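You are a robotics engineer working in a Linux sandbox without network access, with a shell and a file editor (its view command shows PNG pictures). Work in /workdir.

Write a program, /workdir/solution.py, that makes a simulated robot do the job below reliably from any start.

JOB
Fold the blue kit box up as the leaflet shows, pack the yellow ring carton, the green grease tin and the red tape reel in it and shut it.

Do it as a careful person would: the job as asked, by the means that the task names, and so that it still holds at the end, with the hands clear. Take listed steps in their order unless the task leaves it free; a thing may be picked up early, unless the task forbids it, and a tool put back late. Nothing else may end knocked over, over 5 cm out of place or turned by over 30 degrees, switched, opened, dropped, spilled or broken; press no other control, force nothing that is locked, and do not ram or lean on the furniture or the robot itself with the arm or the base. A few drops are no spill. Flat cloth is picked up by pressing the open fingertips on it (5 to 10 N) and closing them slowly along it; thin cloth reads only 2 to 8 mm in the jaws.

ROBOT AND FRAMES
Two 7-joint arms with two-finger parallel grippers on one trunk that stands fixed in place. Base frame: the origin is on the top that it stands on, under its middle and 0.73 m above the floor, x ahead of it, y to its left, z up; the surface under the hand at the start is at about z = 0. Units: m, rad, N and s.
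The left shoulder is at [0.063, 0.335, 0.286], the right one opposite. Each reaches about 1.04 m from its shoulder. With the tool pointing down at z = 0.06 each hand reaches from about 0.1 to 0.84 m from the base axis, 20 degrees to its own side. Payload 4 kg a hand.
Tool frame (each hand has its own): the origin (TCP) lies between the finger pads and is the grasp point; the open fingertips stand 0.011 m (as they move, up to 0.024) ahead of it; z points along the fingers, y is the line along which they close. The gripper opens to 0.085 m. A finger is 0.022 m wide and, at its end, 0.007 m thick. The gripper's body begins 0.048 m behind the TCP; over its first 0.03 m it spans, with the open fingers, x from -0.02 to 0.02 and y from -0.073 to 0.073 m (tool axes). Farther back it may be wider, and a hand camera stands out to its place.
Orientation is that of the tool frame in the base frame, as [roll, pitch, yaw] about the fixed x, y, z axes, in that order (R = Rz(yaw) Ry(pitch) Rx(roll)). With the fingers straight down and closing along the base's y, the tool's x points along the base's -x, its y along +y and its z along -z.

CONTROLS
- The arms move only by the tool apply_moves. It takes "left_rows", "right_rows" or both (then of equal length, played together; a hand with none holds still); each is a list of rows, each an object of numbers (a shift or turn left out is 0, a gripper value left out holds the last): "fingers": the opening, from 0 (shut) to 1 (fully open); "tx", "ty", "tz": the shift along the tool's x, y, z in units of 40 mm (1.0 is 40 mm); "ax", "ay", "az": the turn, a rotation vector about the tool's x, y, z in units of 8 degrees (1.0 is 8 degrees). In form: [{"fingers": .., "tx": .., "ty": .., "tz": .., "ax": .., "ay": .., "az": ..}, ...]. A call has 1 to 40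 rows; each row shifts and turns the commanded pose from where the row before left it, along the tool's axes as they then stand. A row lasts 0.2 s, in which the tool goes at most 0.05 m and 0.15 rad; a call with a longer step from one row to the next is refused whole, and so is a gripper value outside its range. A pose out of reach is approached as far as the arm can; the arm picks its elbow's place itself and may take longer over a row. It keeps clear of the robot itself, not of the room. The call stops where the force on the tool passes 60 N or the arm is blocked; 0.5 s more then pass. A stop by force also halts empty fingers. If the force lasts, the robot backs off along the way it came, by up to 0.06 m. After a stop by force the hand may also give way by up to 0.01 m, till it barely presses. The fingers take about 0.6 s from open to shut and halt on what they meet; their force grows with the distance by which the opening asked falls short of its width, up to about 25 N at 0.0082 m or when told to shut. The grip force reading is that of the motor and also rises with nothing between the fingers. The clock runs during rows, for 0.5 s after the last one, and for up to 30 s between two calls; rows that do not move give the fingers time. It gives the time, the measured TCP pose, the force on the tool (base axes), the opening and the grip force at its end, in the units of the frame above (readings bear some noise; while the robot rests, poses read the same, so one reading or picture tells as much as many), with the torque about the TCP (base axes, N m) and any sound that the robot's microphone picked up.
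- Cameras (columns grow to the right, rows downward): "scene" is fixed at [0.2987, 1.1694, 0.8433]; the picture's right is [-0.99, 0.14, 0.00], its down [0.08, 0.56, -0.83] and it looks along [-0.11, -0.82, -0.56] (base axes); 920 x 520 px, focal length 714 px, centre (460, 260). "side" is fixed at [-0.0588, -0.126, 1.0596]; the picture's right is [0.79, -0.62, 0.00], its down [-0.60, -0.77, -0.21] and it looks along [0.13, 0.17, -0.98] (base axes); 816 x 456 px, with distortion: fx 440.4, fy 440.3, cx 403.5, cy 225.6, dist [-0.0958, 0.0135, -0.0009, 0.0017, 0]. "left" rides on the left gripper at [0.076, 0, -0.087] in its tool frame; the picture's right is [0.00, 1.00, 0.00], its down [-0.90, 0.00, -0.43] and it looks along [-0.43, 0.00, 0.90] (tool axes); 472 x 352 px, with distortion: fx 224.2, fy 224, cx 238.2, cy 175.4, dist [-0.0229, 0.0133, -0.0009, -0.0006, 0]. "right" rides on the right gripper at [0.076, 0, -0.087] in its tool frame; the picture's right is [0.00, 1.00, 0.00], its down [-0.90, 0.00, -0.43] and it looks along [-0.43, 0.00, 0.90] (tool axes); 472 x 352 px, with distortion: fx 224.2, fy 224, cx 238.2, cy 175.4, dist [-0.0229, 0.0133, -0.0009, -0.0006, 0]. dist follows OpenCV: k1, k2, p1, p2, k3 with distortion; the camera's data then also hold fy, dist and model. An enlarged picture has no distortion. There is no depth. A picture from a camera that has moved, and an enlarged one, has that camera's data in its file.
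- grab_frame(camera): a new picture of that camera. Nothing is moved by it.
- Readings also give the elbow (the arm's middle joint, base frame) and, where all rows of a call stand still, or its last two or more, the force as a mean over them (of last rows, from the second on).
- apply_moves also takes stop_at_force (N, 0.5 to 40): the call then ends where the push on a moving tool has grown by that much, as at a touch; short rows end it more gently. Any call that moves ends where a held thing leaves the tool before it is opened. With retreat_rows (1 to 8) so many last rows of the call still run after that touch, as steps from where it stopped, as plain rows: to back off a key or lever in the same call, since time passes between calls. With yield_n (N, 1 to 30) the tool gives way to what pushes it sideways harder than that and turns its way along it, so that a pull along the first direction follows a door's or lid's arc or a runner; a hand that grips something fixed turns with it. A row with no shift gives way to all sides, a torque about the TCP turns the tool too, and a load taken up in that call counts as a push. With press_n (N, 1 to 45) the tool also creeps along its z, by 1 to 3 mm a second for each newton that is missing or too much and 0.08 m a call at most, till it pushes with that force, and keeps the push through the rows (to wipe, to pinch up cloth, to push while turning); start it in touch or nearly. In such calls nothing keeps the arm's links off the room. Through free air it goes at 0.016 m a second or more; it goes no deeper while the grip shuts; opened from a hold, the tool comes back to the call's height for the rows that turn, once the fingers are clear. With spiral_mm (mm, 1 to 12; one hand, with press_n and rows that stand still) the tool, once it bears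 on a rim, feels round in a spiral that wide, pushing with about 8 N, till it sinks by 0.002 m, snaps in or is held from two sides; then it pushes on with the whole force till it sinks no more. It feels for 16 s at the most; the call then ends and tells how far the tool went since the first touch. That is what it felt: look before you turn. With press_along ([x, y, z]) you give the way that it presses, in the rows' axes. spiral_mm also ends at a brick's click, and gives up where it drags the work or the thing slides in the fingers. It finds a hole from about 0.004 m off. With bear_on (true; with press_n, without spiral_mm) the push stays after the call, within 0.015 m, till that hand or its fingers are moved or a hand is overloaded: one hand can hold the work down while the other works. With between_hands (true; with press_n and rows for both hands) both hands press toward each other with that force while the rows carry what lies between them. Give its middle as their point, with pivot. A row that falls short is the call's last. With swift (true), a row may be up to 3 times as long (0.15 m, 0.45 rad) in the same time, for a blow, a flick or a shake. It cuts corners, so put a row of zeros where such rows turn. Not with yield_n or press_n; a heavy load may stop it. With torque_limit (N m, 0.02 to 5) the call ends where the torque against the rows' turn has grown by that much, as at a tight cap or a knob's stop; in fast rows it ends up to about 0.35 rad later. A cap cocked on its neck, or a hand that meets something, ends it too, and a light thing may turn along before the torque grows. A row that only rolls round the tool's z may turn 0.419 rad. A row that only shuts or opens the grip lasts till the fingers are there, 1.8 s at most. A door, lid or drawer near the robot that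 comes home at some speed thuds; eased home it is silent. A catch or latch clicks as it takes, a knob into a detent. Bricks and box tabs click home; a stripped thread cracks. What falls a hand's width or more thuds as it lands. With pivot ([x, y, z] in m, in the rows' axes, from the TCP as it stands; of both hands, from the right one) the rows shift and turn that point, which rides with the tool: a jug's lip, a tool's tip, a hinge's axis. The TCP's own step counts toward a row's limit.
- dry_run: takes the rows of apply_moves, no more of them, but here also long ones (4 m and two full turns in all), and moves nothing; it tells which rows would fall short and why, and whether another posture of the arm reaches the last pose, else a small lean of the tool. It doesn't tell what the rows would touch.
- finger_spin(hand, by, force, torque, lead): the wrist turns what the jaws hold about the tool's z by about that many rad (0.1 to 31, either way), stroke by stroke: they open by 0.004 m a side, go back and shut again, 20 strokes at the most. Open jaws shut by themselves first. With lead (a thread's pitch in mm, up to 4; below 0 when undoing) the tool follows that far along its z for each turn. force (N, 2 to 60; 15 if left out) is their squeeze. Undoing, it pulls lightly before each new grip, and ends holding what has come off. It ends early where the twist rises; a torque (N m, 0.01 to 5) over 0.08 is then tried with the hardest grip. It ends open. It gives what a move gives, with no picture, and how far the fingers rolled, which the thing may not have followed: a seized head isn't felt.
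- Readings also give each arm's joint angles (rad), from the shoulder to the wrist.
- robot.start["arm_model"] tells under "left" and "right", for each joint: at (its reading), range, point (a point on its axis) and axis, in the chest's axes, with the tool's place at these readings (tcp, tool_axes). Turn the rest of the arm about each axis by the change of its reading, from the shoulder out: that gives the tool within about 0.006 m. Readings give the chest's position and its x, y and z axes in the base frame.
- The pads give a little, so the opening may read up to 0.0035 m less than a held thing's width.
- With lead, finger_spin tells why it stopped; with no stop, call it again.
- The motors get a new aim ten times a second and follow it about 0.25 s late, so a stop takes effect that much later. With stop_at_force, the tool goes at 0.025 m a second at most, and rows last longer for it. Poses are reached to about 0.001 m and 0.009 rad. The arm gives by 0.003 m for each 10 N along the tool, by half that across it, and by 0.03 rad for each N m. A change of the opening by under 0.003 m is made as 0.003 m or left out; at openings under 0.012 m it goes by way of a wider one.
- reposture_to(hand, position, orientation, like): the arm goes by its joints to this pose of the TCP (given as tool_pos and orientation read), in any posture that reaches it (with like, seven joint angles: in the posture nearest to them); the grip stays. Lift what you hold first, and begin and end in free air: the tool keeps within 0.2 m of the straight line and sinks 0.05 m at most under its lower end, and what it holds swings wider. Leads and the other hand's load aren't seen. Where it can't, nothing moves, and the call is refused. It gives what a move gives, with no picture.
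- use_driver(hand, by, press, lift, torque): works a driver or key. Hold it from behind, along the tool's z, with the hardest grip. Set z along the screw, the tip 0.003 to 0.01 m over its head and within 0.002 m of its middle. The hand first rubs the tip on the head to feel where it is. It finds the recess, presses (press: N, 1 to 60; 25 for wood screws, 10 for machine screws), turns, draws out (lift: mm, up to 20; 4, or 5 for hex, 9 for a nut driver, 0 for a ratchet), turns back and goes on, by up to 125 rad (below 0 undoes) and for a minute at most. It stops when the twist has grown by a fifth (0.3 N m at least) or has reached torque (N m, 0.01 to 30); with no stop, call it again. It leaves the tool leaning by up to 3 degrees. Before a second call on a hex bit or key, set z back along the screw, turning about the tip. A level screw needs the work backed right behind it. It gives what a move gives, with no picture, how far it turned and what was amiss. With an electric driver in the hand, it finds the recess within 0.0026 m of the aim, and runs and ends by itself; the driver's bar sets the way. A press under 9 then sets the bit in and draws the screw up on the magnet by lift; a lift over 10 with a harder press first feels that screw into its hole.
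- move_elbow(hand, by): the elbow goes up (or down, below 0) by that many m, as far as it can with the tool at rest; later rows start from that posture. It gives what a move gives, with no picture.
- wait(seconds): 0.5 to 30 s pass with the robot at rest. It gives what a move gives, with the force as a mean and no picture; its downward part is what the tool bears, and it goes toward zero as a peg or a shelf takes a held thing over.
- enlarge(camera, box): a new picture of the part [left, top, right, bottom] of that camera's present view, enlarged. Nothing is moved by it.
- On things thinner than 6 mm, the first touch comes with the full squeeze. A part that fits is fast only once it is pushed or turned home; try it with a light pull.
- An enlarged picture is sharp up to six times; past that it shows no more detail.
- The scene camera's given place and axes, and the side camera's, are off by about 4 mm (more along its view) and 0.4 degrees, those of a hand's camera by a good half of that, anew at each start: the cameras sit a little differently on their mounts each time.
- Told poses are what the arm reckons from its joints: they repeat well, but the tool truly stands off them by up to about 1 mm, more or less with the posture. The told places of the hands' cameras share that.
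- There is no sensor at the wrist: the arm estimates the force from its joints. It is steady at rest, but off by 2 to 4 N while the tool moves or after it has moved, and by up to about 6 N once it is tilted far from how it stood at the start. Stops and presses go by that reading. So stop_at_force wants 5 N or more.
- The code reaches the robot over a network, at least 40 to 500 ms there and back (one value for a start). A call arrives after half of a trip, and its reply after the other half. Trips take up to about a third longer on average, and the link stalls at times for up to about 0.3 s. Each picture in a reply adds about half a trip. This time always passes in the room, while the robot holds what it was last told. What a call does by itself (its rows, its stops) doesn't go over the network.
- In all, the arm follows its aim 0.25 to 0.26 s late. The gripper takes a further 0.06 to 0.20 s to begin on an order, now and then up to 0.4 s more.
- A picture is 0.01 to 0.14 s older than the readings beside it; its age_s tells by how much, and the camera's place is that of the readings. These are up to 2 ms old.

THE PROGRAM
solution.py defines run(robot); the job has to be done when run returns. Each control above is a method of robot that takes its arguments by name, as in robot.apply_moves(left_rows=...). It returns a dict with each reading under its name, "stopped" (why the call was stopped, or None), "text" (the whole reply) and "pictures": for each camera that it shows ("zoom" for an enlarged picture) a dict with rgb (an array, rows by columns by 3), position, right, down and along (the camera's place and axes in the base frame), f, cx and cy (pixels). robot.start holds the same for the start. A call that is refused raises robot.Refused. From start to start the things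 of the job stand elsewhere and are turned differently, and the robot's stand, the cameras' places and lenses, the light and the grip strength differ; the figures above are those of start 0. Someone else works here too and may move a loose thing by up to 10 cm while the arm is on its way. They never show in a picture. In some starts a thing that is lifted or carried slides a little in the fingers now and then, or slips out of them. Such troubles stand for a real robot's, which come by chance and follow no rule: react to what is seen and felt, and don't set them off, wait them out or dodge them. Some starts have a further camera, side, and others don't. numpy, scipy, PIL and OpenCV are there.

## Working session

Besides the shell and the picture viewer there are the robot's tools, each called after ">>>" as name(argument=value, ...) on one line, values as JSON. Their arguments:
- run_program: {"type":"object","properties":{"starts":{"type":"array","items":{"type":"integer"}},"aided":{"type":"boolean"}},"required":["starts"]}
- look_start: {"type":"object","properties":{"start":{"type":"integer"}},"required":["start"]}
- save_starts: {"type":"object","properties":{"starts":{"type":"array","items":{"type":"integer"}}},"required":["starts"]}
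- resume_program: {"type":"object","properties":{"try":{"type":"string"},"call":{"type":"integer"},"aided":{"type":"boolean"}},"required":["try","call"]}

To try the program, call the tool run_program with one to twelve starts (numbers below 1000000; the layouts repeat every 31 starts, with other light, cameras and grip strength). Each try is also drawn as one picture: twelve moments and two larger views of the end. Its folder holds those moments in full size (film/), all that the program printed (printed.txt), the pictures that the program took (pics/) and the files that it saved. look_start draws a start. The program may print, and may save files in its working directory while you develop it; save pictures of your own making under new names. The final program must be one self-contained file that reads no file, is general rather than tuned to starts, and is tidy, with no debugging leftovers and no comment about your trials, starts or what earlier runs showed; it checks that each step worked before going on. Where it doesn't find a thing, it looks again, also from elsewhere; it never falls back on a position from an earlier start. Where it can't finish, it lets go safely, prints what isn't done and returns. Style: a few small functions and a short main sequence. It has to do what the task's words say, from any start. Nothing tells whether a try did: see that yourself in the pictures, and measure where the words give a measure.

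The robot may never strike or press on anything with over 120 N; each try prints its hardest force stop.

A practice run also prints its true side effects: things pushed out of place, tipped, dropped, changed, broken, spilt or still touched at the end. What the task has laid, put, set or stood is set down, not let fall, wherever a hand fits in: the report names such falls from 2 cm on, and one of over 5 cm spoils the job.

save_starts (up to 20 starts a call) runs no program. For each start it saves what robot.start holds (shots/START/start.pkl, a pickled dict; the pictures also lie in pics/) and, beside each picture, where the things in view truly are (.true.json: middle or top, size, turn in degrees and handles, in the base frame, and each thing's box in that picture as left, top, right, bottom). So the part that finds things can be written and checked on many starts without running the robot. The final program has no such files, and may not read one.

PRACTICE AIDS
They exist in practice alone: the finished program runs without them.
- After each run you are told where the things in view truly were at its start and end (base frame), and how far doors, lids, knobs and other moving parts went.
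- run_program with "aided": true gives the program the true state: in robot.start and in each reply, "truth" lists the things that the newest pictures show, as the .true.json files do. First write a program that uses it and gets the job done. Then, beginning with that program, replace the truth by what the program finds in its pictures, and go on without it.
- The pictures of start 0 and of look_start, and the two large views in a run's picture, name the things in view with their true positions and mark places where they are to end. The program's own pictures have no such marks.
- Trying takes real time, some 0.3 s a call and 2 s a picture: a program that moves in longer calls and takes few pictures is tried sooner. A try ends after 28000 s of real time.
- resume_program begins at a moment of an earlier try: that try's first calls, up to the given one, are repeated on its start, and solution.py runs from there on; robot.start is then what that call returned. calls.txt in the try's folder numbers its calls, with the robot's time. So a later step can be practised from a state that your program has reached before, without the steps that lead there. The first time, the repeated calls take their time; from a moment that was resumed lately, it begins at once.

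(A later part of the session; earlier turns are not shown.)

```bash
cd /workdir; cat src/b_vision.py
```

```text
# ---------------------------------------------------------------- pictures

class Picture:
    """An undistorted picture, sorted by colour, with the place of its camera."""

    def __init__(self, camera, data, mount, robot_balls):
        self.camera, self.robot_balls = camera, robot_balls
        self.told = shift(*np.multiply(data["position"], 1000))
        axes = np.transpose([data["right"], data["down"], data["along"]])
        self.told[:3, :3] = Rotation.from_matrix(axes).as_matrix()
        self.pose = self.told @ mount
        self.focal = np.array([data["f"], data.get("fy", data["f"])])
        self.centre = np.array([data["cx"], data["cy"]]) - 0.5
        lens = np.eye(3)
        lens[:2, :2], lens[:2, 2] = np.diag(self.focal), self.centre
        rgb = cv2.undistort(np.ascontiguousarray(data["rgb"]), lens,
                            np.array(data.get("dist", np.zeros(5)), float)).astype(np.float32)
        self.size, self.rgb = np.array(rgb.shape[1::-1]), cv2.GaussianBlur(rgb, (0, 0), 0.8)
        self.sort_colours()

    def sort_colours(self):
        """The wood of the table serves as the white balance."""
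        logs = np.log(self.rgb + 8)
        red, blue = logs[..., 0] - logs[..., 1], logs[..., 2] - logs[..., 1]
        wood = (red - blue > 0.5) & (abs(red + 0.7 * blue) < 0.3)
        cast = 0.07, -0.11
        if wood.mean() > 0.05:
            wood &= red - blue > np.median((red - blue)[wood])
            cast = np.median(red[wood]) - 0.255, np.median(blue[wood]) + 0.37
        red, blue = red - cast[0], blue - cast[1]
        warmth, tint, lit = red - blue, red + 0.69 * blue, logs.max(-1) > 4
        self.colours = {"blue": warmth < -0.42,
                        "wood": (warmth > 0.28) & (abs(tint) < 0.12) & lit,
                        "yellow": (tint < -0.13) & (red > -0.1) & (blue < -0.22) & lit,
                        "green": (red < -0.2) & (blue < 0.05),
                        "red": (red > 0.35) & (tint > 0.28) & lit,
                        "glare": (logs.min(-1) > 5) & (warmth < 0.25)}
        self.coolness = -warmth

    @property
    def eye(self):
        return self.pose[:3, 3]

    def project(self, points, pose=None):
        """Pixels of points; those behind the camera land far outside the picture."""
        local = apply(inverse(self.pose if pose is None else pose), points)
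        return local[..., :2] / np.maximum(local[..., 2:], 1e-3) * self.focal + self.centre

    def rays(self, pixels):
        rays = lifted((pixels - self.centre) / self.focal, 1) @ self.pose[:3, :3].T
        return rays / length(rays)[:, None]

    def holds(self, pixels, margin=0):
        return ((pixels >= margin) & (pixels <= self.size - 1 - margin)).all(-1)

    def read(self, image, pixels, order=0):
        return ndimage.map_coordinates(image.astype(np.float32, copy=False),
                                       np.moveaxis(pixels[..., ::-1], -1, 0), order=order)

    def hidden(self, points):
        """Whether the robot stands between the camera and each point."""
        middles, radii = self.robot_balls
        middles, points = middles - self.eye, points - self.eye
        rays = points / length(points)[:, None]
        along = rays @ middles.T
        covered = (middles ** 2).sum(-1) - along ** 2 < (radii + 1) ** 2
        linkage = (self.camera in HANDS.values()) & (rays @ self.pose[:3, :3] @ (0, 1, -0.33) > 0)
        return linkage | (covered & (along > 0) & (length(middles) > radii + 5)
                          & (along < length(points)[:, None])).any(-1)

    @cached_property
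    def votes(self):
        """Rays that miss the robot, each with a vote for (1) or against (-1) blue card."""
        pixels = grid((2, 2), self.size - 2, 2.5).reshape(-1, 3)[:, :2]
        pixels = pixels[~self.hidden(self.eye + 600 * self.rays(pixels))]
        return self.rays(pixels), np.clip(4 * self.read(self.coolness, pixels, 1) - 1, -1, 1)


def from_above(pictures, colour, points):
    """Whether any picture shows this colour at each of the points."""
    return np.any([picture.read(picture.colours[colour], picture.project(points))
                   for picture in pictures], 0)


def grid(low, high, step):
    ticks = [np.arange(a, b, step) for a, b in zip(low, high)]
    return np.stack(np.meshgrid(*ticks, [0.0], indexing="ij"), -1)[..., 0, :]


# ---------------------------------------------------------------- finding the box

Fit = namedtuple("Fit", "values share hits misses")


def prisms():
    """Each panel, and each tab, as (panel, outline, bounding planes, which faces are blue)."""
    shapes = [(name, panel.outline) for name, panel in PANELS.items()]
    shapes += [("inner wall", [(x, -166.5), (x + 34, -166.5), (x + 34, -163.5), (x, -163.5)])
               for x in (-62, 28)]
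    for name, outline in shapes:
        middles, ways = border(outline, 1000)
        normals = ways[:, ::-1] * (1, -1)
        planes = np.r_[np.c_[lifted(normals, 0), -(normals * middles).sum(1)],
                       [(0, 0, -1, 0), (0, 0, 1, -CARD)]]
        joined = [any(cv2.pointPolygonTest(np.float32(other), tuple(point), False) > 0
                      for _, other in shapes) for point in middles + 0.5 * normals]
        yield name, outline, planes, np.array(joined + [True, True])


PRISMS = list(prisms())


def cast_rays(origin, rays, poses, behind=(np.inf, False)):
    """How far each ray goes until it meets one of the panels in poses, and whether it is blue there."""
    depth, blue = (np.full(len(rays), value) for value in behind)
    rays = np.ascontiguousarray(rays.T, np.float32)
    for name, _, planes, blue_faces in PRISMS:
        if name in poses:
            planes = planes @ inverse(poses[name])
            rate = np.float32(planes[:, :3]) @ rays + np.float32(1e-12)
            reach = np.float32(-planes[:, :3] @ origin - planes[:, 3])[:, None] / rate
            entry = np.where(rate < 0, reach, 0)
            first = entry.max(0)
            hit = first < np.minimum(np.where(rate > 0, reach, np.inf).min(0), depth)
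            depth[hit], blue[hit] = first[hit], blue_faces[entry[:, hit].argmax(0)]
    return depth, blue


def edge_marks():
    """Points on the edges of both faces of the flat blank: panel, point and direction."""
    marks = [(list(PANELS).index(name), *point, z, *way, 0) for name, outline, _, _ in PRISMS
             for point, way in zip(*border(outline, 5)) for z in (0, CARD)]
    marks = np.array(marks)
    return marks[:, 0].astype(int), marks[:, 1:4], marks[:, 4:]


MARK_PANEL, MARK_POINT, MARK_WAY = edge_marks()


def box_state(values):
    """Panel poses in the room from x, y, yaw and the hinge angles."""
    values = np.moveaxis(values, -1, 0)
    return {name: place(*values[:3]) @ pose
            for name, pose in folded(dict(zip(HINGES, values[3:]))).items()}


def marks_at(poses, marks, ahead=0):
    stack = np.stack(list(poses.values()), -3)[..., MARK_PANEL[marks], :, :]
    return apply(stack, (MARK_POINT + ahead * MARK_WAY)[marks, None])[..., 0, :]


def blue_borders(picture, poses):
    """The marks at which blue should end in the picture: index, pixel and outward normal."""
    marks = np.arange(len(MARK_PANEL))
    points = marks_at(poses, marks)
    marks = marks[picture.holds(picture.project(points), 5) & ~picture.hidden(points)]
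    pixels, eye = picture.project(points[marks]), picture.eye
    normals = (picture.project(marks_at(poses, marks, 1)) - pixels)[:, ::-1] * (1, -1)
    normals /= length(normals)[:, None] + 1e-9
    depths, blue = zip(*(cast_rays(eye, picture.rays(pixels + s * normals), poses) for s in (-.2, .2, -2, 2)))
    seen = ((blue[0] != blue[1]) & (blue[0] == blue[2]) & (blue[1] == blue[3])
            & (np.minimum(*depths[:2]) > length(points[marks] - eye) - 4))
    return marks[seen], pixels[seen], (normals * np.where(blue[0], 1, -1)[:, None])[seen]


def border_offsets(picture, pixels, normals, reach):
    """How many pixels farther out the blue really ends; NaN where it doesn't within reach."""
    def along(image, steps):
        return picture.read(image, pixels[:, None] + steps[..., None] * normals[:, None], 1)

    steps = np.arange(-reach - 1, reach + 1.1, 0.5)
    blue = along(picture.coolness, steps) > 0.25
    ends = np.where(blue[:, :-1] & ~blue[:, 1:], steps[1:], 99)
    steps = np.take_along_axis(ends, abs(ends).argmin(1)[:, None], 1) + np.arange(-2.5, 2.6, 0.5)
    change = sum(np.diff(along(picture.rgb[..., channel], steps)) ** 2 for channel in (0, 2)) + 1e-6
    offsets = np.average(steps[:, 1:] - 0.25, 1, change)
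    return np.where(abs(offsets) < reach, offsets, np.nan)


def agreement(pictures, values):
    """For each expected bit of border: its panel, and whether the pictures show it there."""
    poses, panels, found = box_state(values), [], []
    for picture in pictures:
        marks, pixels, normals = blue_borders(picture, poses)
        panels.append(MARK_PANEL[marks])
        found.append(np.isfinite(border_offsets(picture, pixels, normals, 2.5)))
    return np.concatenate(panels), np.concatenate(found)


def mount_pose(values):
    x, y, z, a, b, c = np.moveaxis(values, -1, 0)
    return shift(x, y, z) @ turn(X, a) @ turn(Y, b) @ turn(Z, c)


def fit_borders(pictures, values, doubt, cameras=()):
    """Fit the box's values, each within its doubt, and the mounts of the named cameras."""
    count = len(values)
    prior = np.r_[values, np.zeros(6 * len(cameras))]
    doubt = np.r_[doubt, [2.5, 2.5, 2.5, 0.3, 0.3, 0.3] * len(cameras)]
    values = prior.copy()
    for reach in (9, 7, 5, 3, 2, 2):
        nudged = values + 0.01 * np.r_[np.zeros((1, len(values))), np.eye(len(values))]
        poses = box_state(nudged[:, :count])
        matrix, vector = np.diag(doubt ** -2.0), (prior - values) / doubt ** 2
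        for picture in pictures:
            eyes = picture.pose[None]
            if picture.camera in cameras:
                at = count + 6 * cameras.index(picture.camera)
                eyes = picture.told @ mount_pose(nudged[:, at:at + 6])
                picture.pose = eyes[0]
            marks, pixels, normals = blue_borders(picture, {name: p[0] for name, p in poses.items()})
            offsets = border_offsets(picture, pixels, normals, reach)
            slopes = ((picture.project(marks_at(poses, marks), eyes)[1:] - pixels) * normals).sum(-1) / 0.01
            weights = np.nan_to_num(0.5 / (1 + (3 * offsets / reach) ** 2))
            matrix += (slopes * weights) @ slopes.T
            vector += slopes @ (weights * np.nan_to_num(offsets))
        values += np.linalg.solve(matrix, vector)
    return values[:count], dict(zip(cameras, mount_pose(values[count:].reshape(-1, 6))))


def rough_place(pictures, values, reach, twist):
    """The place, within reach and twist of values, at which the box covers most blue."""
    faces = []
    for name, pose in folded(dict(zip(HINGES, values[3:]))).items():
        points = grid(BOUNDS[name][0, :2] + 4, BOUNDS[name][1, :2], 22).reshape(-1, 3)
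        faces.append(apply(pose, points + (0, 0, CARD)))
    faces = np.vstack(faces)
    blues = [cv2.GaussianBlur(np.float32(p.colours["blue"]) - 1.5 * np.float32(p.colours["wood"]),
                              (0, 0), 2) for p in pictures]

    def cost(p):
        points = apply(place(p.x, p.y, p.yaw)[:, 0], faces)
        votes = sum(picture.read(blue, picture.project(points)) for picture, blue in zip(pictures, blues))
        return -np.clip(votes, -1.5, 1).mean(-1)

    x, y, yaw = values[:3]
    best, _ = search(cost, {"x": (x - reach, x + reach), "y": (y - reach, y + reach),
                            "yaw": (yaw - twist, yaw + twist)}, islands=32, rounds=20)
    return np.r_[best.x, best.y, best.yaw, values[3:]]


def with_angles(values, angles):
    return np.r_[values[:3], list({**dict(zip(HINGES, values[3:])), **angles}.values())]


def rough_angles(pictures, values, hinges):
    """The values with the angles of these hinges at which the box covers most blue."""
    def part(angles, moving):
        poses = box_state(with_angles(values, dict(zip(hinges, angles))))
        return {name: pose for name, pose in poses.items() if (name in carried_by(hinges)) == moving}

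    def cost(angles):
        poses = part(angles, True)
        return 0.4 * abs(angles - now).sum() - sum(
            picture.votes[1][cast_rays(picture.eye, picture.votes[0], poses, rest)[1]].sum()
            for picture, rest in zip(pictures, rests))

    now = np.array([values[3 + HINGES.index(name)] for name in hinges])
    rests = [cast_rays(picture.eye, picture.votes[0], part(now, False)) for picture in pictures]
    best, _ = search(lambda p: np.apply_along_axis(cost, 1, np.hstack(list(vars(p).values()))),
                     {name: (-55 * (name in EARS), 112) for name in hinges}, islands=min(2 * len(hinges), 6),
                     rounds=10, size=15, guess=dict(zip(hinges, now)))
    return with_angles(values, vars(best))


def fit_box(pictures, values, unsure=()):
    """The box's values close to these, the share of its borders that agree, and each panel's tally."""
    doubt = [6 if name in unsure else 3 if abs(angle) > 3 else 0.3 for name, angle in zip(HINGES, values[3:])]
    values, _ = fit_borders(pictures, values, np.r_[8, 8, 3, doubt])
    panels, found = agreement(pictures, values)
    return Fit(values, found.sum() / (len(found) + 15),
               *(dict(zip(PANELS, np.bincount(panels[which], minlength=len(PANELS)))) for which in (found, ~found)))


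# ---------------------------------------------------------------- finding the items

Sighting = namedtuple("Sighting", "x y yaw doubt")
COMPASS = np.c_[cos(np.arange(0, 360, 10)), sin(np.arange(0, 360, 10))]


def fit_item(picture, name, pixels):
    """The place at which the item's outline fits round these pixels, which may leave out its sides."""
    def misfit(values):
        *spot, blur = values
        top, foot = ((picture.project(apply(place(*spot), rim)) @ COMPASS.T).max(0) + blur for rim in rims)
        return np.r_[np.clip(extent, top, np.maximum(top, foot)) - extent, 1.5 * blur] * scale

    rims = item_rim(name, ITEM_HEIGHT + 1), item_rim(name, 1)
    extent = (pixels @ COMPASS.T).max(0)
    ray = picture.rays(pixels.mean(0)[None])[0]
    distance = (picture.eye[Z] - ITEM_HEIGHT) / max(-ray[Z], 0.05)
    scale = distance / picture.focal[0]
    if not 500 < len(pixels) * scale ** 2 < 15000:
        return None
    fit = min((least_squares(misfit, [*(picture.eye + distance * ray)[:2], yaw, 0], loss="soft_l1", max_nfev=25)
               for yaw in ([0] if ITEMS[name].round else [0, 60, 120])), key=lambda f: f.cost)
    outline = apply(place(*fit.x[:3]), np.vstack(rims))
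    unseen = np.mean(~picture.holds(picture.project(outline), 3) | picture.hidden(outline))
    return Sighting(*fit.x[:3], 3 * np.abs(fit.fun).mean() + (1 + max(abs(fit.x[3]) - 1, 0)) * scale / max(-ray[Z], 0.05)
                    + 20 * unseen)


def sightings(pictures, name):
    """Everything of the item's colour and about its shape, surest first. Glare may whiten it."""
    found = []
    for picture in pictures:
        colour = picture.colours[ITEMS[name].colour]
        for mask in (colour, colour | picture.colours["glare"]):
            count, labels = cv2.connectedComponents(cv2.morphologyEx(np.uint8(mask), cv2.MORPH_CLOSE, np.ones((5, 5))))
            found += [fit_item(picture, name, np.argwhere(labels == label)[:, ::-1])
                      for label in range(1, count) if colour[labels == label].sum() > 40]
    return sorted({s for s in found if s and s.doubt < 35}, key=lambda s: s.doubt)


# ---------------------------------------------------------------- the room

def signed_distance(solid, step):
    outside, inside = ndimage.distance_transform_edt(~solid), ndimage.distance_transform_edt(solid)
    return np.float32(step * np.where(solid, 0.5 - inside, outside - 0.5))


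class Room:
    """The table, the walls at its back and ends, and whatever stands on it for good."""
    STEP = 10
    STAND_HEIGHT, STAND_SLOPE, CLUTTER_HEIGHT = 275, 1.96, 100

    def __init__(self, pictures, box, items):
        self.pictures, self.box = pictures, box
        self.find_table()
        self.low = np.array([-950.0, -1100.0, 0.0])
        cells = grid(self.low[:2], (950, 1100), self.STEP)
        points = apply(self.frame, cells)
        on_table = self.on_table(points)
        trunk = self.trunk_heights(points, 0)
        bare = from_above(pictures, "wood", points) | self.under_blank(points, 15)
        bare |= self.trunk_heights(points, 25) > 0
        for item in items:
            bare |= length(points[..., :2] - item[:2]) < 60
        taken = ndimage.binary_opening(on_table & ~bare, np.ones((3, 3)))
        heights = np.maximum(self.clutter_heights(taken), trunk)
        heights[(cells[..., 0] > self.extent[1, 0]) | (cells[..., 1] < self.extent[0, 1])
                | (cells[..., 1] > self.extent[1, 1])] = 2000
        self.heights = heights
        self.space = signed_distance(np.arange(0, 800, self.STEP) < heights[..., None], self.STEP)
        self.floor = signed_distance(taken | ~on_table, self.STEP)[..., None]
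        self.into = (inverse(self.frame @ shift(*self.low))[:3] / self.STEP).astype(np.float32)

    def on_table(self, points):
        points = apply(inverse(self.frame), points)[..., :2]
        return ((points > self.extent[0]) & (points < self.extent[1])).all(-1)

    def under_blank(self, points, margin):
        x, y, _ = np.moveaxis(apply(inverse(self.box), points), -1, 0)
        return (abs(x) < np.interp(y, (-165, -128, 124, 255, 304), (76, 120, 120, 108, 60)) + margin) & (
            abs(y - 69) < 235 + margin)

    @staticmethod
    def trunk_heights(points, margin):
        """The arms' feet and the mast between them."""
        x, y = points[..., 0], abs(points[..., 1])
        return np.select([(x < 30 + margin) & (x > -350) & (y < 35 + margin),
                          np.hypot(x - 60, y - 330) < 52 + margin,
                          (np.hypot(x, y) < 54 + margin) | (abs(x) < 88 + margin) & (y < 28 + margin)],
                         [2000, 330, 120])

    def find_table(self):
        """frame has its x across the table toward the back wall; extent is the table in it."""
        points = grid((-900, -1100), (1100, 1100), self.STEP)
        wood = ndimage.binary_opening(from_above(self.pictures, "wood", points), np.ones((4, 4)))
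        labels, _ = ndimage.label(wood)
        wood &= np.bincount(labels.ravel())[labels] > 150
        ways = np.arange(0, 180, 0.5)
        across = points[wood][:, :2] @ np.array([cos(ways), sin(ways)])
        way = ways[np.ptp(np.percentile(across, (0.5, 99.5), axis=0), axis=0).argmin()]
        print_on_leaflet = from_above(self.pictures, "blue", points) & ~self.under_blank(points, 30)
        offsets = apply(turn(Z, -way), points[print_on_leaflet] - self.box[:3, 3])
        self.frame = turn(Z, way + 180 * (np.sign(offsets[abs(offsets[:, 1]) < 500, 0]).sum() < 0))
        feet = apply(inverse(self.frame), np.array([shoulder(side)[:3, 3] for side in HANDS]))[:, :2]
        known = np.r_[apply(inverse(self.frame), points[wood])[:, :2], feet + (60, 150), feet - (0, 150)]
        self.extent = np.array([known.min(0), known.max(0)]) + [[-5], [5]]

    def clutter_heights(self, taken):
        """What reaches far back is a leaflet's stand, which slopes away; the rest is low."""
        runs, _ = ndimage.label(taken, [[0, 1, 0]] * 3)
        rows = np.indices(taken.shape)[0]
        behind = rows - ndimage.minimum(rows, runs, np.arange(runs.max() + 1))[runs]
        slope = np.minimum(self.STAND_SLOPE * self.STEP * (behind + 1), self.STAND_HEIGHT)
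        deep = np.bincount(runs.ravel())[runs] * self.STEP > 110
        heights = taken * np.where(deep, slope, self.CLUTTER_HEIGHT)
        return ndimage.grey_dilation(heights, (1, 5))

    def lookup(self, field, points):
        cells = self.into[:, :3] @ points.reshape(-1, 3).T.astype(np.float32) + self.into[:, 3:] + 0.5
        index = np.ravel_multi_index(cells.astype(int), field.shape, mode="clip")
        return field.ravel()[index].reshape(points.shape[:-1])

    def gap(self, points):
        return self.lookup(self.space, points)

    def floor_gap(self, points):
        """How far inside the bare table top each point lies, seen from above."""
        return self.lookup(self.floor, points)
```

```bash
cd /workdir; cat src/c_motion.py
```

```text
# ---------------------------------------------------------------- moving the arms

FAST, ROW_TIME = 45, 0.2
Step = namedtuple("Step", "poses widths speed")


def blend(a, b, share):
    """The pose that lies this share of the way from a to b."""
    pose = shift(*(a[:3, 3] + share * (b[:3, 3] - a[:3, 3])))
    twist = Rotation.from_matrix(a[:3, :3].T @ b[:3, :3]).as_rotvec()
    pose[:3, :3] = a[:3, :3] @ Rotation.from_rotvec(share * twist).as_matrix()
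    return pose


def apart(a, b):
    """Distance and angle between two poses."""
    return length(a[:3, 3] - b[:3, 3]), np.degrees(Rotation.from_matrix(a[:3, :3].T @ b[:3, :3]).magnitude())


class Arms:
    """The robot's two arms, with the poses and openings that they were last told."""

    def __init__(self, robot):
        self.robot, self.readings, self.clicks = robot, robot.start, 0
        self.pose = {side: self.measured(side) for side in HANDS}
        self.width = {side: min(self.opening(side), OPEN) for side in HANDS}

    def call(self, control, **arguments):
        reply = getattr(self.robot, control)(**arguments)
        self.clicks += "".join(re.findall(r"heard: .*", reply["text"])).count("click")
        self.readings = {**self.readings, **reply}
        return reply

    def reading(self, side, name):
        return np.array(self.readings[f"{HANDS[side]}_{name}"])

    def opening(self, side):
        return 1000 * float(self.reading(side, "opening"))

    def measured(self, side):
        pose = shift(*1000 * self.reading(side, "tool_pos"))
        pose[:3, :3] = Rotation.from_euler("xyz", self.reading(side, "orientation")).as_matrix()
        return pose

    def balls(self, side):
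        tool = self.measured(side)[None]
        middles, radii = arm_balls(tool, self.opening(side), side, joints(tool, side))
        return middles[0], radii

    def rows_for(self, steps):
        """The steps cut up into rows short enough for their speed."""
        rows, poses, widths = [], self.pose, self.width
        for step in steps:
            ahead, wider = {**poses, **step.poses}, {**widths, **step.widths}
            spans = np.array([apart(poses[side], ahead[side]) for side in HANDS]) / (step.speed, 8)
            count = max(1, int(np.ceil(spans.max() - 1e-6)))
            rows += [Step({side: blend(poses[side], ahead[side], share) for side in HANDS},
                          {side: widths[side] + share * (wider[side] - widths[side]) for side in HANDS},
                          step.speed) for share in np.arange(1, count + 1) / count]
            poses, widths = ahead, wider
        return rows

    def order(self, row, side):
        move = inverse(self.pose[side]) @ row.poses[side]
        twist = np.degrees(Rotation.from_matrix(move[:3, :3]).as_rotvec())
        order = dict(zip(("tx", "ty", "tz", "ax", "ay", "az"), np.r_[move[:3, 3] / 40, twist / 8].tolist()))
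        order["fingers"] = float(np.clip(row.widths[side] / OPEN, 0, 1))
        self.pose[side], self.width[side] = row.poses[side], row.widths[side]
        return order

    def play(self, steps, carrying=False):
        """Go through the steps. Card that leaves the fingers counts only while carrying."""
        self.pose, self.width = dict(self.pose), dict(self.width)
        rows = self.rows_for(steps)
        while rows:
            orders = {name + "_rows": [self.order(row, side) for row in rows[:40]]
                      for side, name in HANDS.items()}
            stopped = self.call("apply_moves", **orders)["stopped"]
            if not stopped:
                rows = rows[40:]
                continue
            self.pose = {side: self.measured(side) for side in HANDS}
            row = re.search(r"row (\d+)", stopped)
            if carrying or "left the tool" not in stopped:
                self.width = {side: self.opening(side) if self.width[side] > 12 else self.width[side]
                              for side in HANDS}
                raise Trouble(stopped)
            rows = self.rows_for(rows[int(row.group(1)) if row else 40:])

    def raise_elbow(self, side, pose):
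        """Take up this pose, close to the present one, with the elbow straight up."""
        azimuth, stoop, bend, twist, nod, roll = np.radians(joints(pose, side)).tolist()
        try:
            self.call("reposture_to", hand=HANDS[side], position=(pose[:3, 3] / 1000).tolist(),
                      orientation=Rotation.from_matrix(pose[:3, :3]).as_euler("xyz").tolist(),
                      like=[-side * azimuth, stoop, 0.0, bend, side * twist, nod, side * roll])
            self.pose[side] = pose
        except self.robot.Refused:
            self.call("move_elbow", hand=HANDS[side], by=0.2)

    def settle(self):
        """In free air: make up for rows that fell short and for an elbow that has wandered."""
        for side in HANDS:
            goal = self.pose[side]
            distance, angle = apart(goal, self.measured(side))
            if distance > 4 or angle > 2:
                self.call("wait", seconds=0.5)
                self.pose[side] = self.measured(side)
                self.play([Step({side: goal}, {}, FAST)])
            if length(1000 * self.reading(side, "elbow") - elbow_place(joints(goal, side), side)) > 45:
                self.raise_elbow(side, goal)

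    def cruise(self, steps, carrying):
        """Go a long way through free air, in pieces, since the elbows wander as the arms move."""
        for piece in np.array_split(np.arange(len(steps)), len(steps) // 11 + 1):
            self.play([steps[i] for i in piece], carrying)
            self.settle()

    def get_ready(self):
        self.play([Step({side: shift(z=max(0, 320 - pose[2, 3])) @ pose
                         for side, pose in self.pose.items()}, {}, FAST)])
        for side in HANDS:
            angles = joints(self.pose[side], side)
            angles[5] = np.clip(side * np.degrees(self.reading(side, "joint angles")[6]), -130, 130)
            self.raise_elbow(side, tool_pose(angles, side))


# ---------------------------------------------------------------- what the robot knows

class World:
    """The arms, the room, the box (x, y, yaw and hinge angles) and the items, as last seen."""

    def __init__(self, robot):
        self.robot, self.arms = robot, Arms(robot)
        self.mounts = {camera: shift() for camera in robot.start["pictures"]}
        self.fixed_cameras = [camera for camera in self.mounts if camera not in HANDS.values()]
        self.box = np.r_[250.0, 0, 0, np.zeros(len(HINGES))]
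        self.items, self.packed, self.tries = {}, [], Counter()
        self.room, self.worker, self.held, self.sought, self.idle_force = None, LEFT, None, None, None

    @property
    def frame(self):
        return place(*self.box[:3])

    @property
    def angles(self):
        return dict(zip(HINGES, self.box[3:]))

    def expect(self, angles, frame=None):
        self.box = with_angles(self.box, angles)
        if frame is not None:
            self.box[:3] = spot_of(frame)

    def put(self, name, pose):
        self.items[name] = spot_of(inverse(self.frame) @ pose if name in self.packed else pose)

    def item_pose(self, name):
        """An item's pose in the room. Packed items are kept in the box's frame."""
        pose = place(*self.items[name][:3])
        return self.frame @ shift(z=CARD) @ pose if name in self.packed else pose

    def picture(self, camera, reply=None):
        reply = reply or self.arms.call("grab_frame", camera=camera)
        balls = tuple(map(np.concatenate, zip(*map(self.arms.balls, HANDS))))
        return Picture(camera, reply["pictures"][camera], self.mounts[camera], balls)

    def pictures(self, cameras=HANDS.values()):
        return [self.picture(camera) for camera in cameras]


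# ---------------------------------------------------------------- planning

WORKER, HELPER = 1, -1
HOVER, NEAR, COMFORT, FREE_WAY = 75, 9, 15, None
Leg = namedtuple("Leg", "role blocks poses width speed pause", defaults=[ROW_TIME])
Job = namedtuple("Job", "name ranges legs taste held card", defaults=[None, None])
Job.__doc__ = """Work for one or both hands, with the ranges of what is free to choose about it.

legs(p) lists the moves in the box's frame, each with the blocks that it has to clear, and
between them the checks to make. taste(p) is the cost of straying from the easiest way, held
names an item that is moved, and card holds points through which the card swings."""
ELBOW_PLAY = np.r_[np.zeros(HAND_BALLS + 2), 10, 20, 30, 45, 35, 25, 15]


def room_slack(world, tool, side, angles, balls):
    """What the joints, the room and the table top leave to spare."""
    middles, radii = balls
    return [joint_slack(tool, side, angles), (world.room.gap(middles) - radii - ELBOW_PLAY).min(-1) - 10,
            (middles[..., FINGER_BALLS:, 2] - radii[FINGER_BALLS:]).min(-1) - 10]


def tracks(legs):
    """For each role its poses, openings and blocks, and which of them holds at each moment."""
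    legs = [leg for leg in legs if isinstance(leg, Leg)]
    roles = np.concatenate([[leg.role] * leg.poses.shape[1] for leg in legs])
    count = max(len(leg.poses) for leg in legs)
    result = {}
    for role in sorted(set(roles), reverse=True):
        own = [leg for leg in legs if leg.role == role]
        result[role] = SimpleNamespace(
            poses=np.concatenate([np.broadcast_to(leg.poses, (count, *leg.poses.shape[1:])) for leg in own], 1),
            widths=np.concatenate([np.broadcast_to(leg.width, leg.poses.shape[1]) for leg in own]),
            blocks=[leg.blocks for leg in own for _ in range(leg.poses.shape[1])],
            at=np.maximum(np.cumsum(roles == role) - 1, 0))
    return result


def key_moments(legs, count=9):
    """A few moments that lie far apart and so stand for the whole job."""
    ends = np.hstack([apply(track.poses[0, track.at], np.array([(0, 0, 20), (0, 0, -200)])).reshape(-1, 6)
                      for track in tracks(legs).values()])
    moments = [0]
    for _ in range(count - 1):
        moments.append(length(ends[:, None] - ends[moments]).min(1).argmax())
    return sorted(set(moments))


def job_slack(world, job, p, moments=slice(None)):
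    """What each candidate leaves to spare: in general, round each loose item, and its way there."""
    slack, way, balls = [], 0, []
    loose = {name: 999 for name in world.items if name not in world.packed and name != job.held}
    for role, track in tracks(job.legs(p)).items():
        side = p.side * role
        own, back = np.unique(track.at[moments], return_inverse=True)
        tool = p.frame @ track.poses[:, own]
        angles = joints(tool, side)
        middles, radii = arm_balls(tool, track.widths[own], side, angles)
        hand = middles[..., :HAND_BALLS, :], radii[:HAND_BALLS]
        in_box = apply(inverse(p.frame), hand[0])
        slack += [spare.min(-1) for spare in room_slack(world, tool, side, angles, (middles, radii))]
        slack += [200 - np.ptp(angles[..., 5], axis=-1),
                  2 * np.min([gap_to_blocks(in_box[:, i], hand[1], track.blocks[k])
                              for i, k in enumerate(own)], 0) - 2]
        for name in loose:
            gap = gap_to_blocks(*hand, [item_block(name, world.item_pose(name))]).min(-1)
            loose[name] = np.minimum(loose[name], gap - 6)
        now = np.where(side > 0, *(joints(world.arms.pose[s], s) for s in HANDS))
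        way = way + abs(angles[:, 0] - now).max(-1)
        balls.append((middles[:, back], radii))
    if len(balls) == 2:
        slack.append(gap_between(*balls).min(-1) - 4)
    if job.card is not None:
        card = apply(p.frame[:, 0], job.card)
        slack.append(world.room.gap(card).min(-1) - 6 + 0 * way)
        for name in loose:
            loose[name] = np.minimum(loose[name], gap_to_blocks(card, 0, [item_block(name, world.item_pose(name))]) - 3)
    return slack, loose, way


def box_way(world, p, shares):
    """Frames of the box on its way from where it is to the place in p."""
    x, y, yaw = world.box[:3]
    bow = 4 * shares * (1 - shares)
    return place(x + shares * p.dx + bow * p.bow_x, y + shares * p.dy + bow * p.bow_y, yaw + shares * p.dyaw)


def way_slack(world, p):
    """What the box leaves to spare on its way: in general, and round each loose item."""
    outline = box_points(world.angles, 60)
    points = apply(box_way(world, p, np.linspace(0, 1, 7)), outline)
    slack = []
    for gap in (world.room.floor_gap(points).min(-1) - 5,
                world.room.gap(points[..., outline[:, 2] > 8, :]).min(-1, initial=99) - 10):
        slack += [gap[:, -1], (gap - np.minimum(gap[:, :1] - 20, 0)).min(-1) + 5]
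    loose = {}
    for name in set(world.items) - set(world.packed):
        gap = gap_to_blocks(points * (1, 1, 0), 0, [item_block(name, world.item_pose(name))]) - 20
        loose[name] = (gap[:, 1:] - np.minimum(gap[:, :1], 0)).min(-1) + 3
    return slack, loose


def judge(world, job, p, moments=slice(None)):
    """Cost and least slack of each candidate, and the slack round each loose item."""
    moving = hasattr(p, "dx")
    p.frame = box_way(world, p, 1.0) if moving else world.frame[None, None]
    slack, loose, way = job_slack(world, job, p, moments)
    cost = np.ravel(job.taste(p)) + 0.012 * way
    if moving:
        more, swept = way_slack(world, p)
        slack += more
        loose = {name: np.minimum(gap, loose.get(name, 999)) for name, gap in swept.items()}
        cost = cost + np.ravel(0.01 * np.hypot(p.dx, p.dy) + 0.03 * abs(p.dyaw)
                               + 0.03 * np.hypot(p.bow_x, p.bow_y))
    slack = np.array(slack)
    cost = cost + (4 * np.maximum(-slack, 0) + 0.3 * np.maximum(COMFORT - slack, 0)).sum(0)
    for gap in loose.values():
        cost = cost + 20 * (gap < 0) + 0.3 * np.clip(10 - gap, 0, 60)
    return cost, slack.min(0), loose


def plan(world, job, moving=False, effort=1):
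    """The best way to do a job, where the box is or at a better place; None if there is none."""
    ranges = {"side": [LEFT, RIGHT], **job.ranges}
    if moving:
        ranges.update(dx=(-300, 300), dy=(-350, 350), dyaw=(-70, 70), bow_x=(-80, 80), bow_y=(-80, 80))
    typical = one(SimpleNamespace(**{name: max(values) for name, values in ranges.items()}))
    typical.frame = world.frame
    moments = key_moments(job.legs(typical))
    best, cost = search(lambda p: judge(world, job, p, moments)[0], ranges,
                        islands=16 * effort, rounds=18 + 6 * effort)
    choice = one(best)
    _, slack, loose = judge(world, job, choice)
    choice.cost, choice.slack = cost, slack[0]
    choice.in_the_way = [name for name, gap in loose.items() if gap < 0]
    return choice if choice.slack > -2 else None


def route(world, goals, widths):
    """Steps that take the hands to their goals clear of everything; None if none are found."""
    arms = world.arms
    ends = {side: (joints(arms.pose[side], side), joints(goals.get(side, arms.pose[side]), side))
            for side in HANDS}
    blocks = [Block(block.into @ inverse(world.frame), *block[1:]) for block in standing(world.angles)]
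    blocks += [item_block(name, world.item_pose(name)) for name in world.items if name != world.held]
    blocks.append(Block(shift(), np.array([2000, 2000, CARD]), 0))
    reach = {"pace": (-1, 1), **{f"{name} {bow} {joint}": (-size, size) for name in HANDS.values()
                                 for bow in (1, 2) for joint, size in enumerate((50, 40, 40, 30, 40, 60))}}

    def way(p, side, shares):
        start, end = ends[side]
        bows = [np.stack([getattr(p, f"{HANDS[side]} {bow} {j}") for j in range(6)], -1) for bow in (1, 2)]
        s, paced = shares[:, None], (shares + side * p.pace * shares * (1 - shares))[..., None]
        return start + paced * (end - start) + 6.75 * s * (1 - s) * ((1 - s) * bows[0] + s * bows[1])

    def shortfall(p, shares):
        slack, balls = [], []
        for side in HANDS:
            angles = way(p, side, shares)
            tool = tool_pose(angles, side)
            balls.append(arm_balls(tool, max(arms.width[side], widths.get(side, 0)), side, angles))
            load = 22 * (bool(world.held) and side == world.worker) * (np.arange(HAND_BALLS) < 4)
            slack += room_slack(world, tool, side, angles, balls[-1])
            slack[-3] = slack[-3] + 20
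            slack.append(gap_to_blocks(balls[-1][0][..., :HAND_BALLS, :], balls[-1][1][:HAND_BALLS] + load, blocks))
        slack = np.array(slack + [gap_between(*balls)])
        wanted = np.minimum(slack[..., :1] + 100 * shares, slack[..., -1:] + 100 * (1 - shares))
        least = np.minimum(np.minimum(slack[..., :1], slack[..., -1:]) - 3, 8)
        return np.maximum(np.minimum(wanted, 22) - slack, 0).max(-1).sum(0), (least - slack).max((0, 2))

    def cost(p):
        uneasy, short = shortfall(p, np.linspace(0, 1, 17))
        return uneasy + 5 * np.maximum(short, 0) + 0.03 * sum(abs(v[:, 0]) for v in vars(p).values())

    straight = dict.fromkeys(reach, 0.0)
    choice = one(SimpleNamespace(**straight))
    for effort in (4, 8, 16, None):
        if cost(choice)[0] < 3 or effort != 4 and shortfall(choice, np.linspace(0, 1, 60))[1][0] <= 1:
            break
        if not effort:
            return None
        choice = one(search(cost, reach, effort, rounds=14 + effort, size=32, guess=straight)[0])
    fine = np.linspace(0, 1, 121)
    poses = {side: tool_pose(way(choice, side, fine)[0], side) for side in HANDS}
    rows = np.cumsum([0] + [1e-6 + max(np.max(np.divide(apart(*poses[side][i:i + 2]), (FAST - 4, 7.2)))
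                                       for side in HANDS) for i in range(len(fine) - 1)])
    shares = np.interp(np.linspace(0, rows[-1], int(rows[-1]) + 2)[1:], rows, fine)
    poses = {side: tool_pose(way(choice, side, shares)[0], side) for side in HANDS}
    return [Step({side: poses[side][i] for side in HANDS}, widths, FAST) for i in range(len(shares))]


def travel(world, goals, widths):
    """Go to the goals, if need be by way of places where the hands are high and well apart."""
    goals = {**world.arms.pose, **goals}
    for _ in range(4):
        steps = route(world, goals, widths)
        if steps:
            return world.arms.cruise(steps, bool(world.held))
        job = view_job(world, lambda tools: sum(0.1 * tool[:, 2, 3] + 0.05 * np.minimum(side * tool[:, 1, 3], 330)
                                                + 20 * -tool[:, 2, 2] for side, tool in tools.items()))
        choice = plan(world, job)
        steps = choice and route(world, starts(world, job, choice)[0], {})
        world.arms.cruise(steps or [], bool(world.held))
    raise Trouble("no free way for the arms")


def free_hand(p, role):
    """A hand anywhere above the table, by the values of FREE_HAND."""
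    x, y, z, yaw, lean, sway = (getattr(p, f"{name}{role}") for name in FREE_HAND)
    return inverse(p.frame) @ shift(x, y, z) @ turn(Z, yaw) @ aim(0, lean, sway)


FREE_HAND = {"x": (-100, 750), "y": (-750, 750), "z": (90, 380), "yaw": (-200, 200),
             "lean": (-45, 30), "sway": (-25, 25)}


def free_ranges(*roles):
    return {f"{name}{role}": span for role in roles for name, span in FREE_HAND.items()}


def in_view(tool, points, reach):
    """How well, from 0 to 1, the hand's camera sees each point above its fingers."""
    x, y, z = np.moveaxis(apply(inverse(tool @ HAND_CAMERA), points), -1, 0)
    outside = np.max([abs(x) - 0.9 * z, y - 0.2 * z, -y - 0.68 * z, length(np.stack([x, y, z], -1)) - reach], 0)
    return 1 / (1 + np.maximum(outside, 0) / 40)


def view_job(world, worth):
    """Both hands go where their cameras see most; worth rates their poses in the room."""
    blocks = [Block(into, half + 25, 0) for into, half, _ in standing(world.angles)]
    return Job("look round", {"side": [LEFT], **free_ranges(WORKER, HELPER)},
               lambda p: [Leg(role, blocks, free_hand(p, role), OPEN, FAST) for role in (WORKER, HELPER)],
               lambda p: -worth({role: (p.frame @ free_hand(p, role))[:, 0] for role in (LEFT, RIGHT)}))


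def starts(world, job, choice):
    """The poses and openings with which the hands begin a job."""
    hands = {int(choice.side[0, 0]) * role: track for role, track in tracks(job.legs(choice)).items()}
    return ({side: world.frame @ track.poses[0, 0] for side, track in hands.items()},
            {side: track.widths[0] for side, track in hands.items()})


def look_from(world, worth):
    job = view_job(world, worth)
    choice = plan(world, job)
    if choice:
        with suppress(Trouble):
            travel(world, *starts(world, job, choice))
    return world.pictures()


def survey(world):
    """Map the table, find the blank and the items, and learn how the hand cameras really sit."""
    seen = fresh = [world.picture(camera, world.robot.start) for camera in world.mounts]
    world.box = rough_place(seen, world.box, 550, 200)
    world.arms.get_ready()
    cells = grid((-300, -900), (850, 900), 45).reshape(-1, 3)
    viewed, yaws, doubts = np.zeros(len(cells)), {side: [] for side in HANDS}, dict.fromkeys(ITEMS, np.inf)

    def worth(tools):
        def best_view(points, reach):
            return np.max([in_view(tool, points, reach) for tool in tools.values()], 0)

        value = best_view(cells[unknown], 750) @ 0.5 ** (1 + 2 * viewed[unknown])
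        value += 25 * best_view(hints, 330).sum(-1)
        for side, tool in tools.items():
            turned = [cos(bearing(tool[:, 0, 0], tool[:, 1, 0]) - yaw) for yaw in yaws[side]]
            value += blank_first * 40 * in_view(tool, outline, 450 - 40 * round_).mean(-1) - 12 * sum(turned)
        return value + 0.1 * np.minimum(tools[LEFT][:, 1, 3] - tools[RIGHT][:, 1, 3], 300)

    for round_ in range(10):
        for name in ITEMS:
            for sighting in sightings(fresh, name)[:1]:
                if sighting.doubt < doubts[name]:
                    world.items[name], doubts[name] = sighting[:3], sighting.doubt
        world.room = Room(seen, world.frame, world.items.values())
        blank_first = round_ < 3
        if not blank_first:
            close = [picture for picture in seen if picture.camera in HANDS.values()]
            doubt = np.r_[20, 20, 5, np.full(len(HINGES), 0.01)]
            world.box, mounts = fit_borders(close[:8], world.box, doubt, list(HANDS.values()))
            world.mounts.update(mounts)
            if max(doubts.values()) < 8:
                return
        outline = apply(world.frame, box_points(world.angles, 90))
        unknown = (world.room.floor_gap(cells) < 0) & world.room.on_table(cells)
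        unknown &= length(cells - world.frame[:3, 3]) < (600 if blank_first else 1000)
        hints = np.reshape([(*world.items[name][:2], 0) for name in world.items if doubts[name] > 8], (-1, 3))
        fresh = look_from(world, worth) + world.pictures(world.fixed_cameras if round_ != 1 else [])
        seen = seen + fresh
        for side, tool in world.arms.pose.items():
            yaws[side].append(bearing(tool[0, 0], tool[1, 0]))
            viewed += in_view(tool, cells, 750) == 1
        if blank_first:
            world.box = rough_place(seen[-4:], world.box, 130, 30)
    if len(world.items) < len(ITEMS):
        raise Trouble("not found: " + ", ".join(set(ITEMS) - set(world.items)))
```

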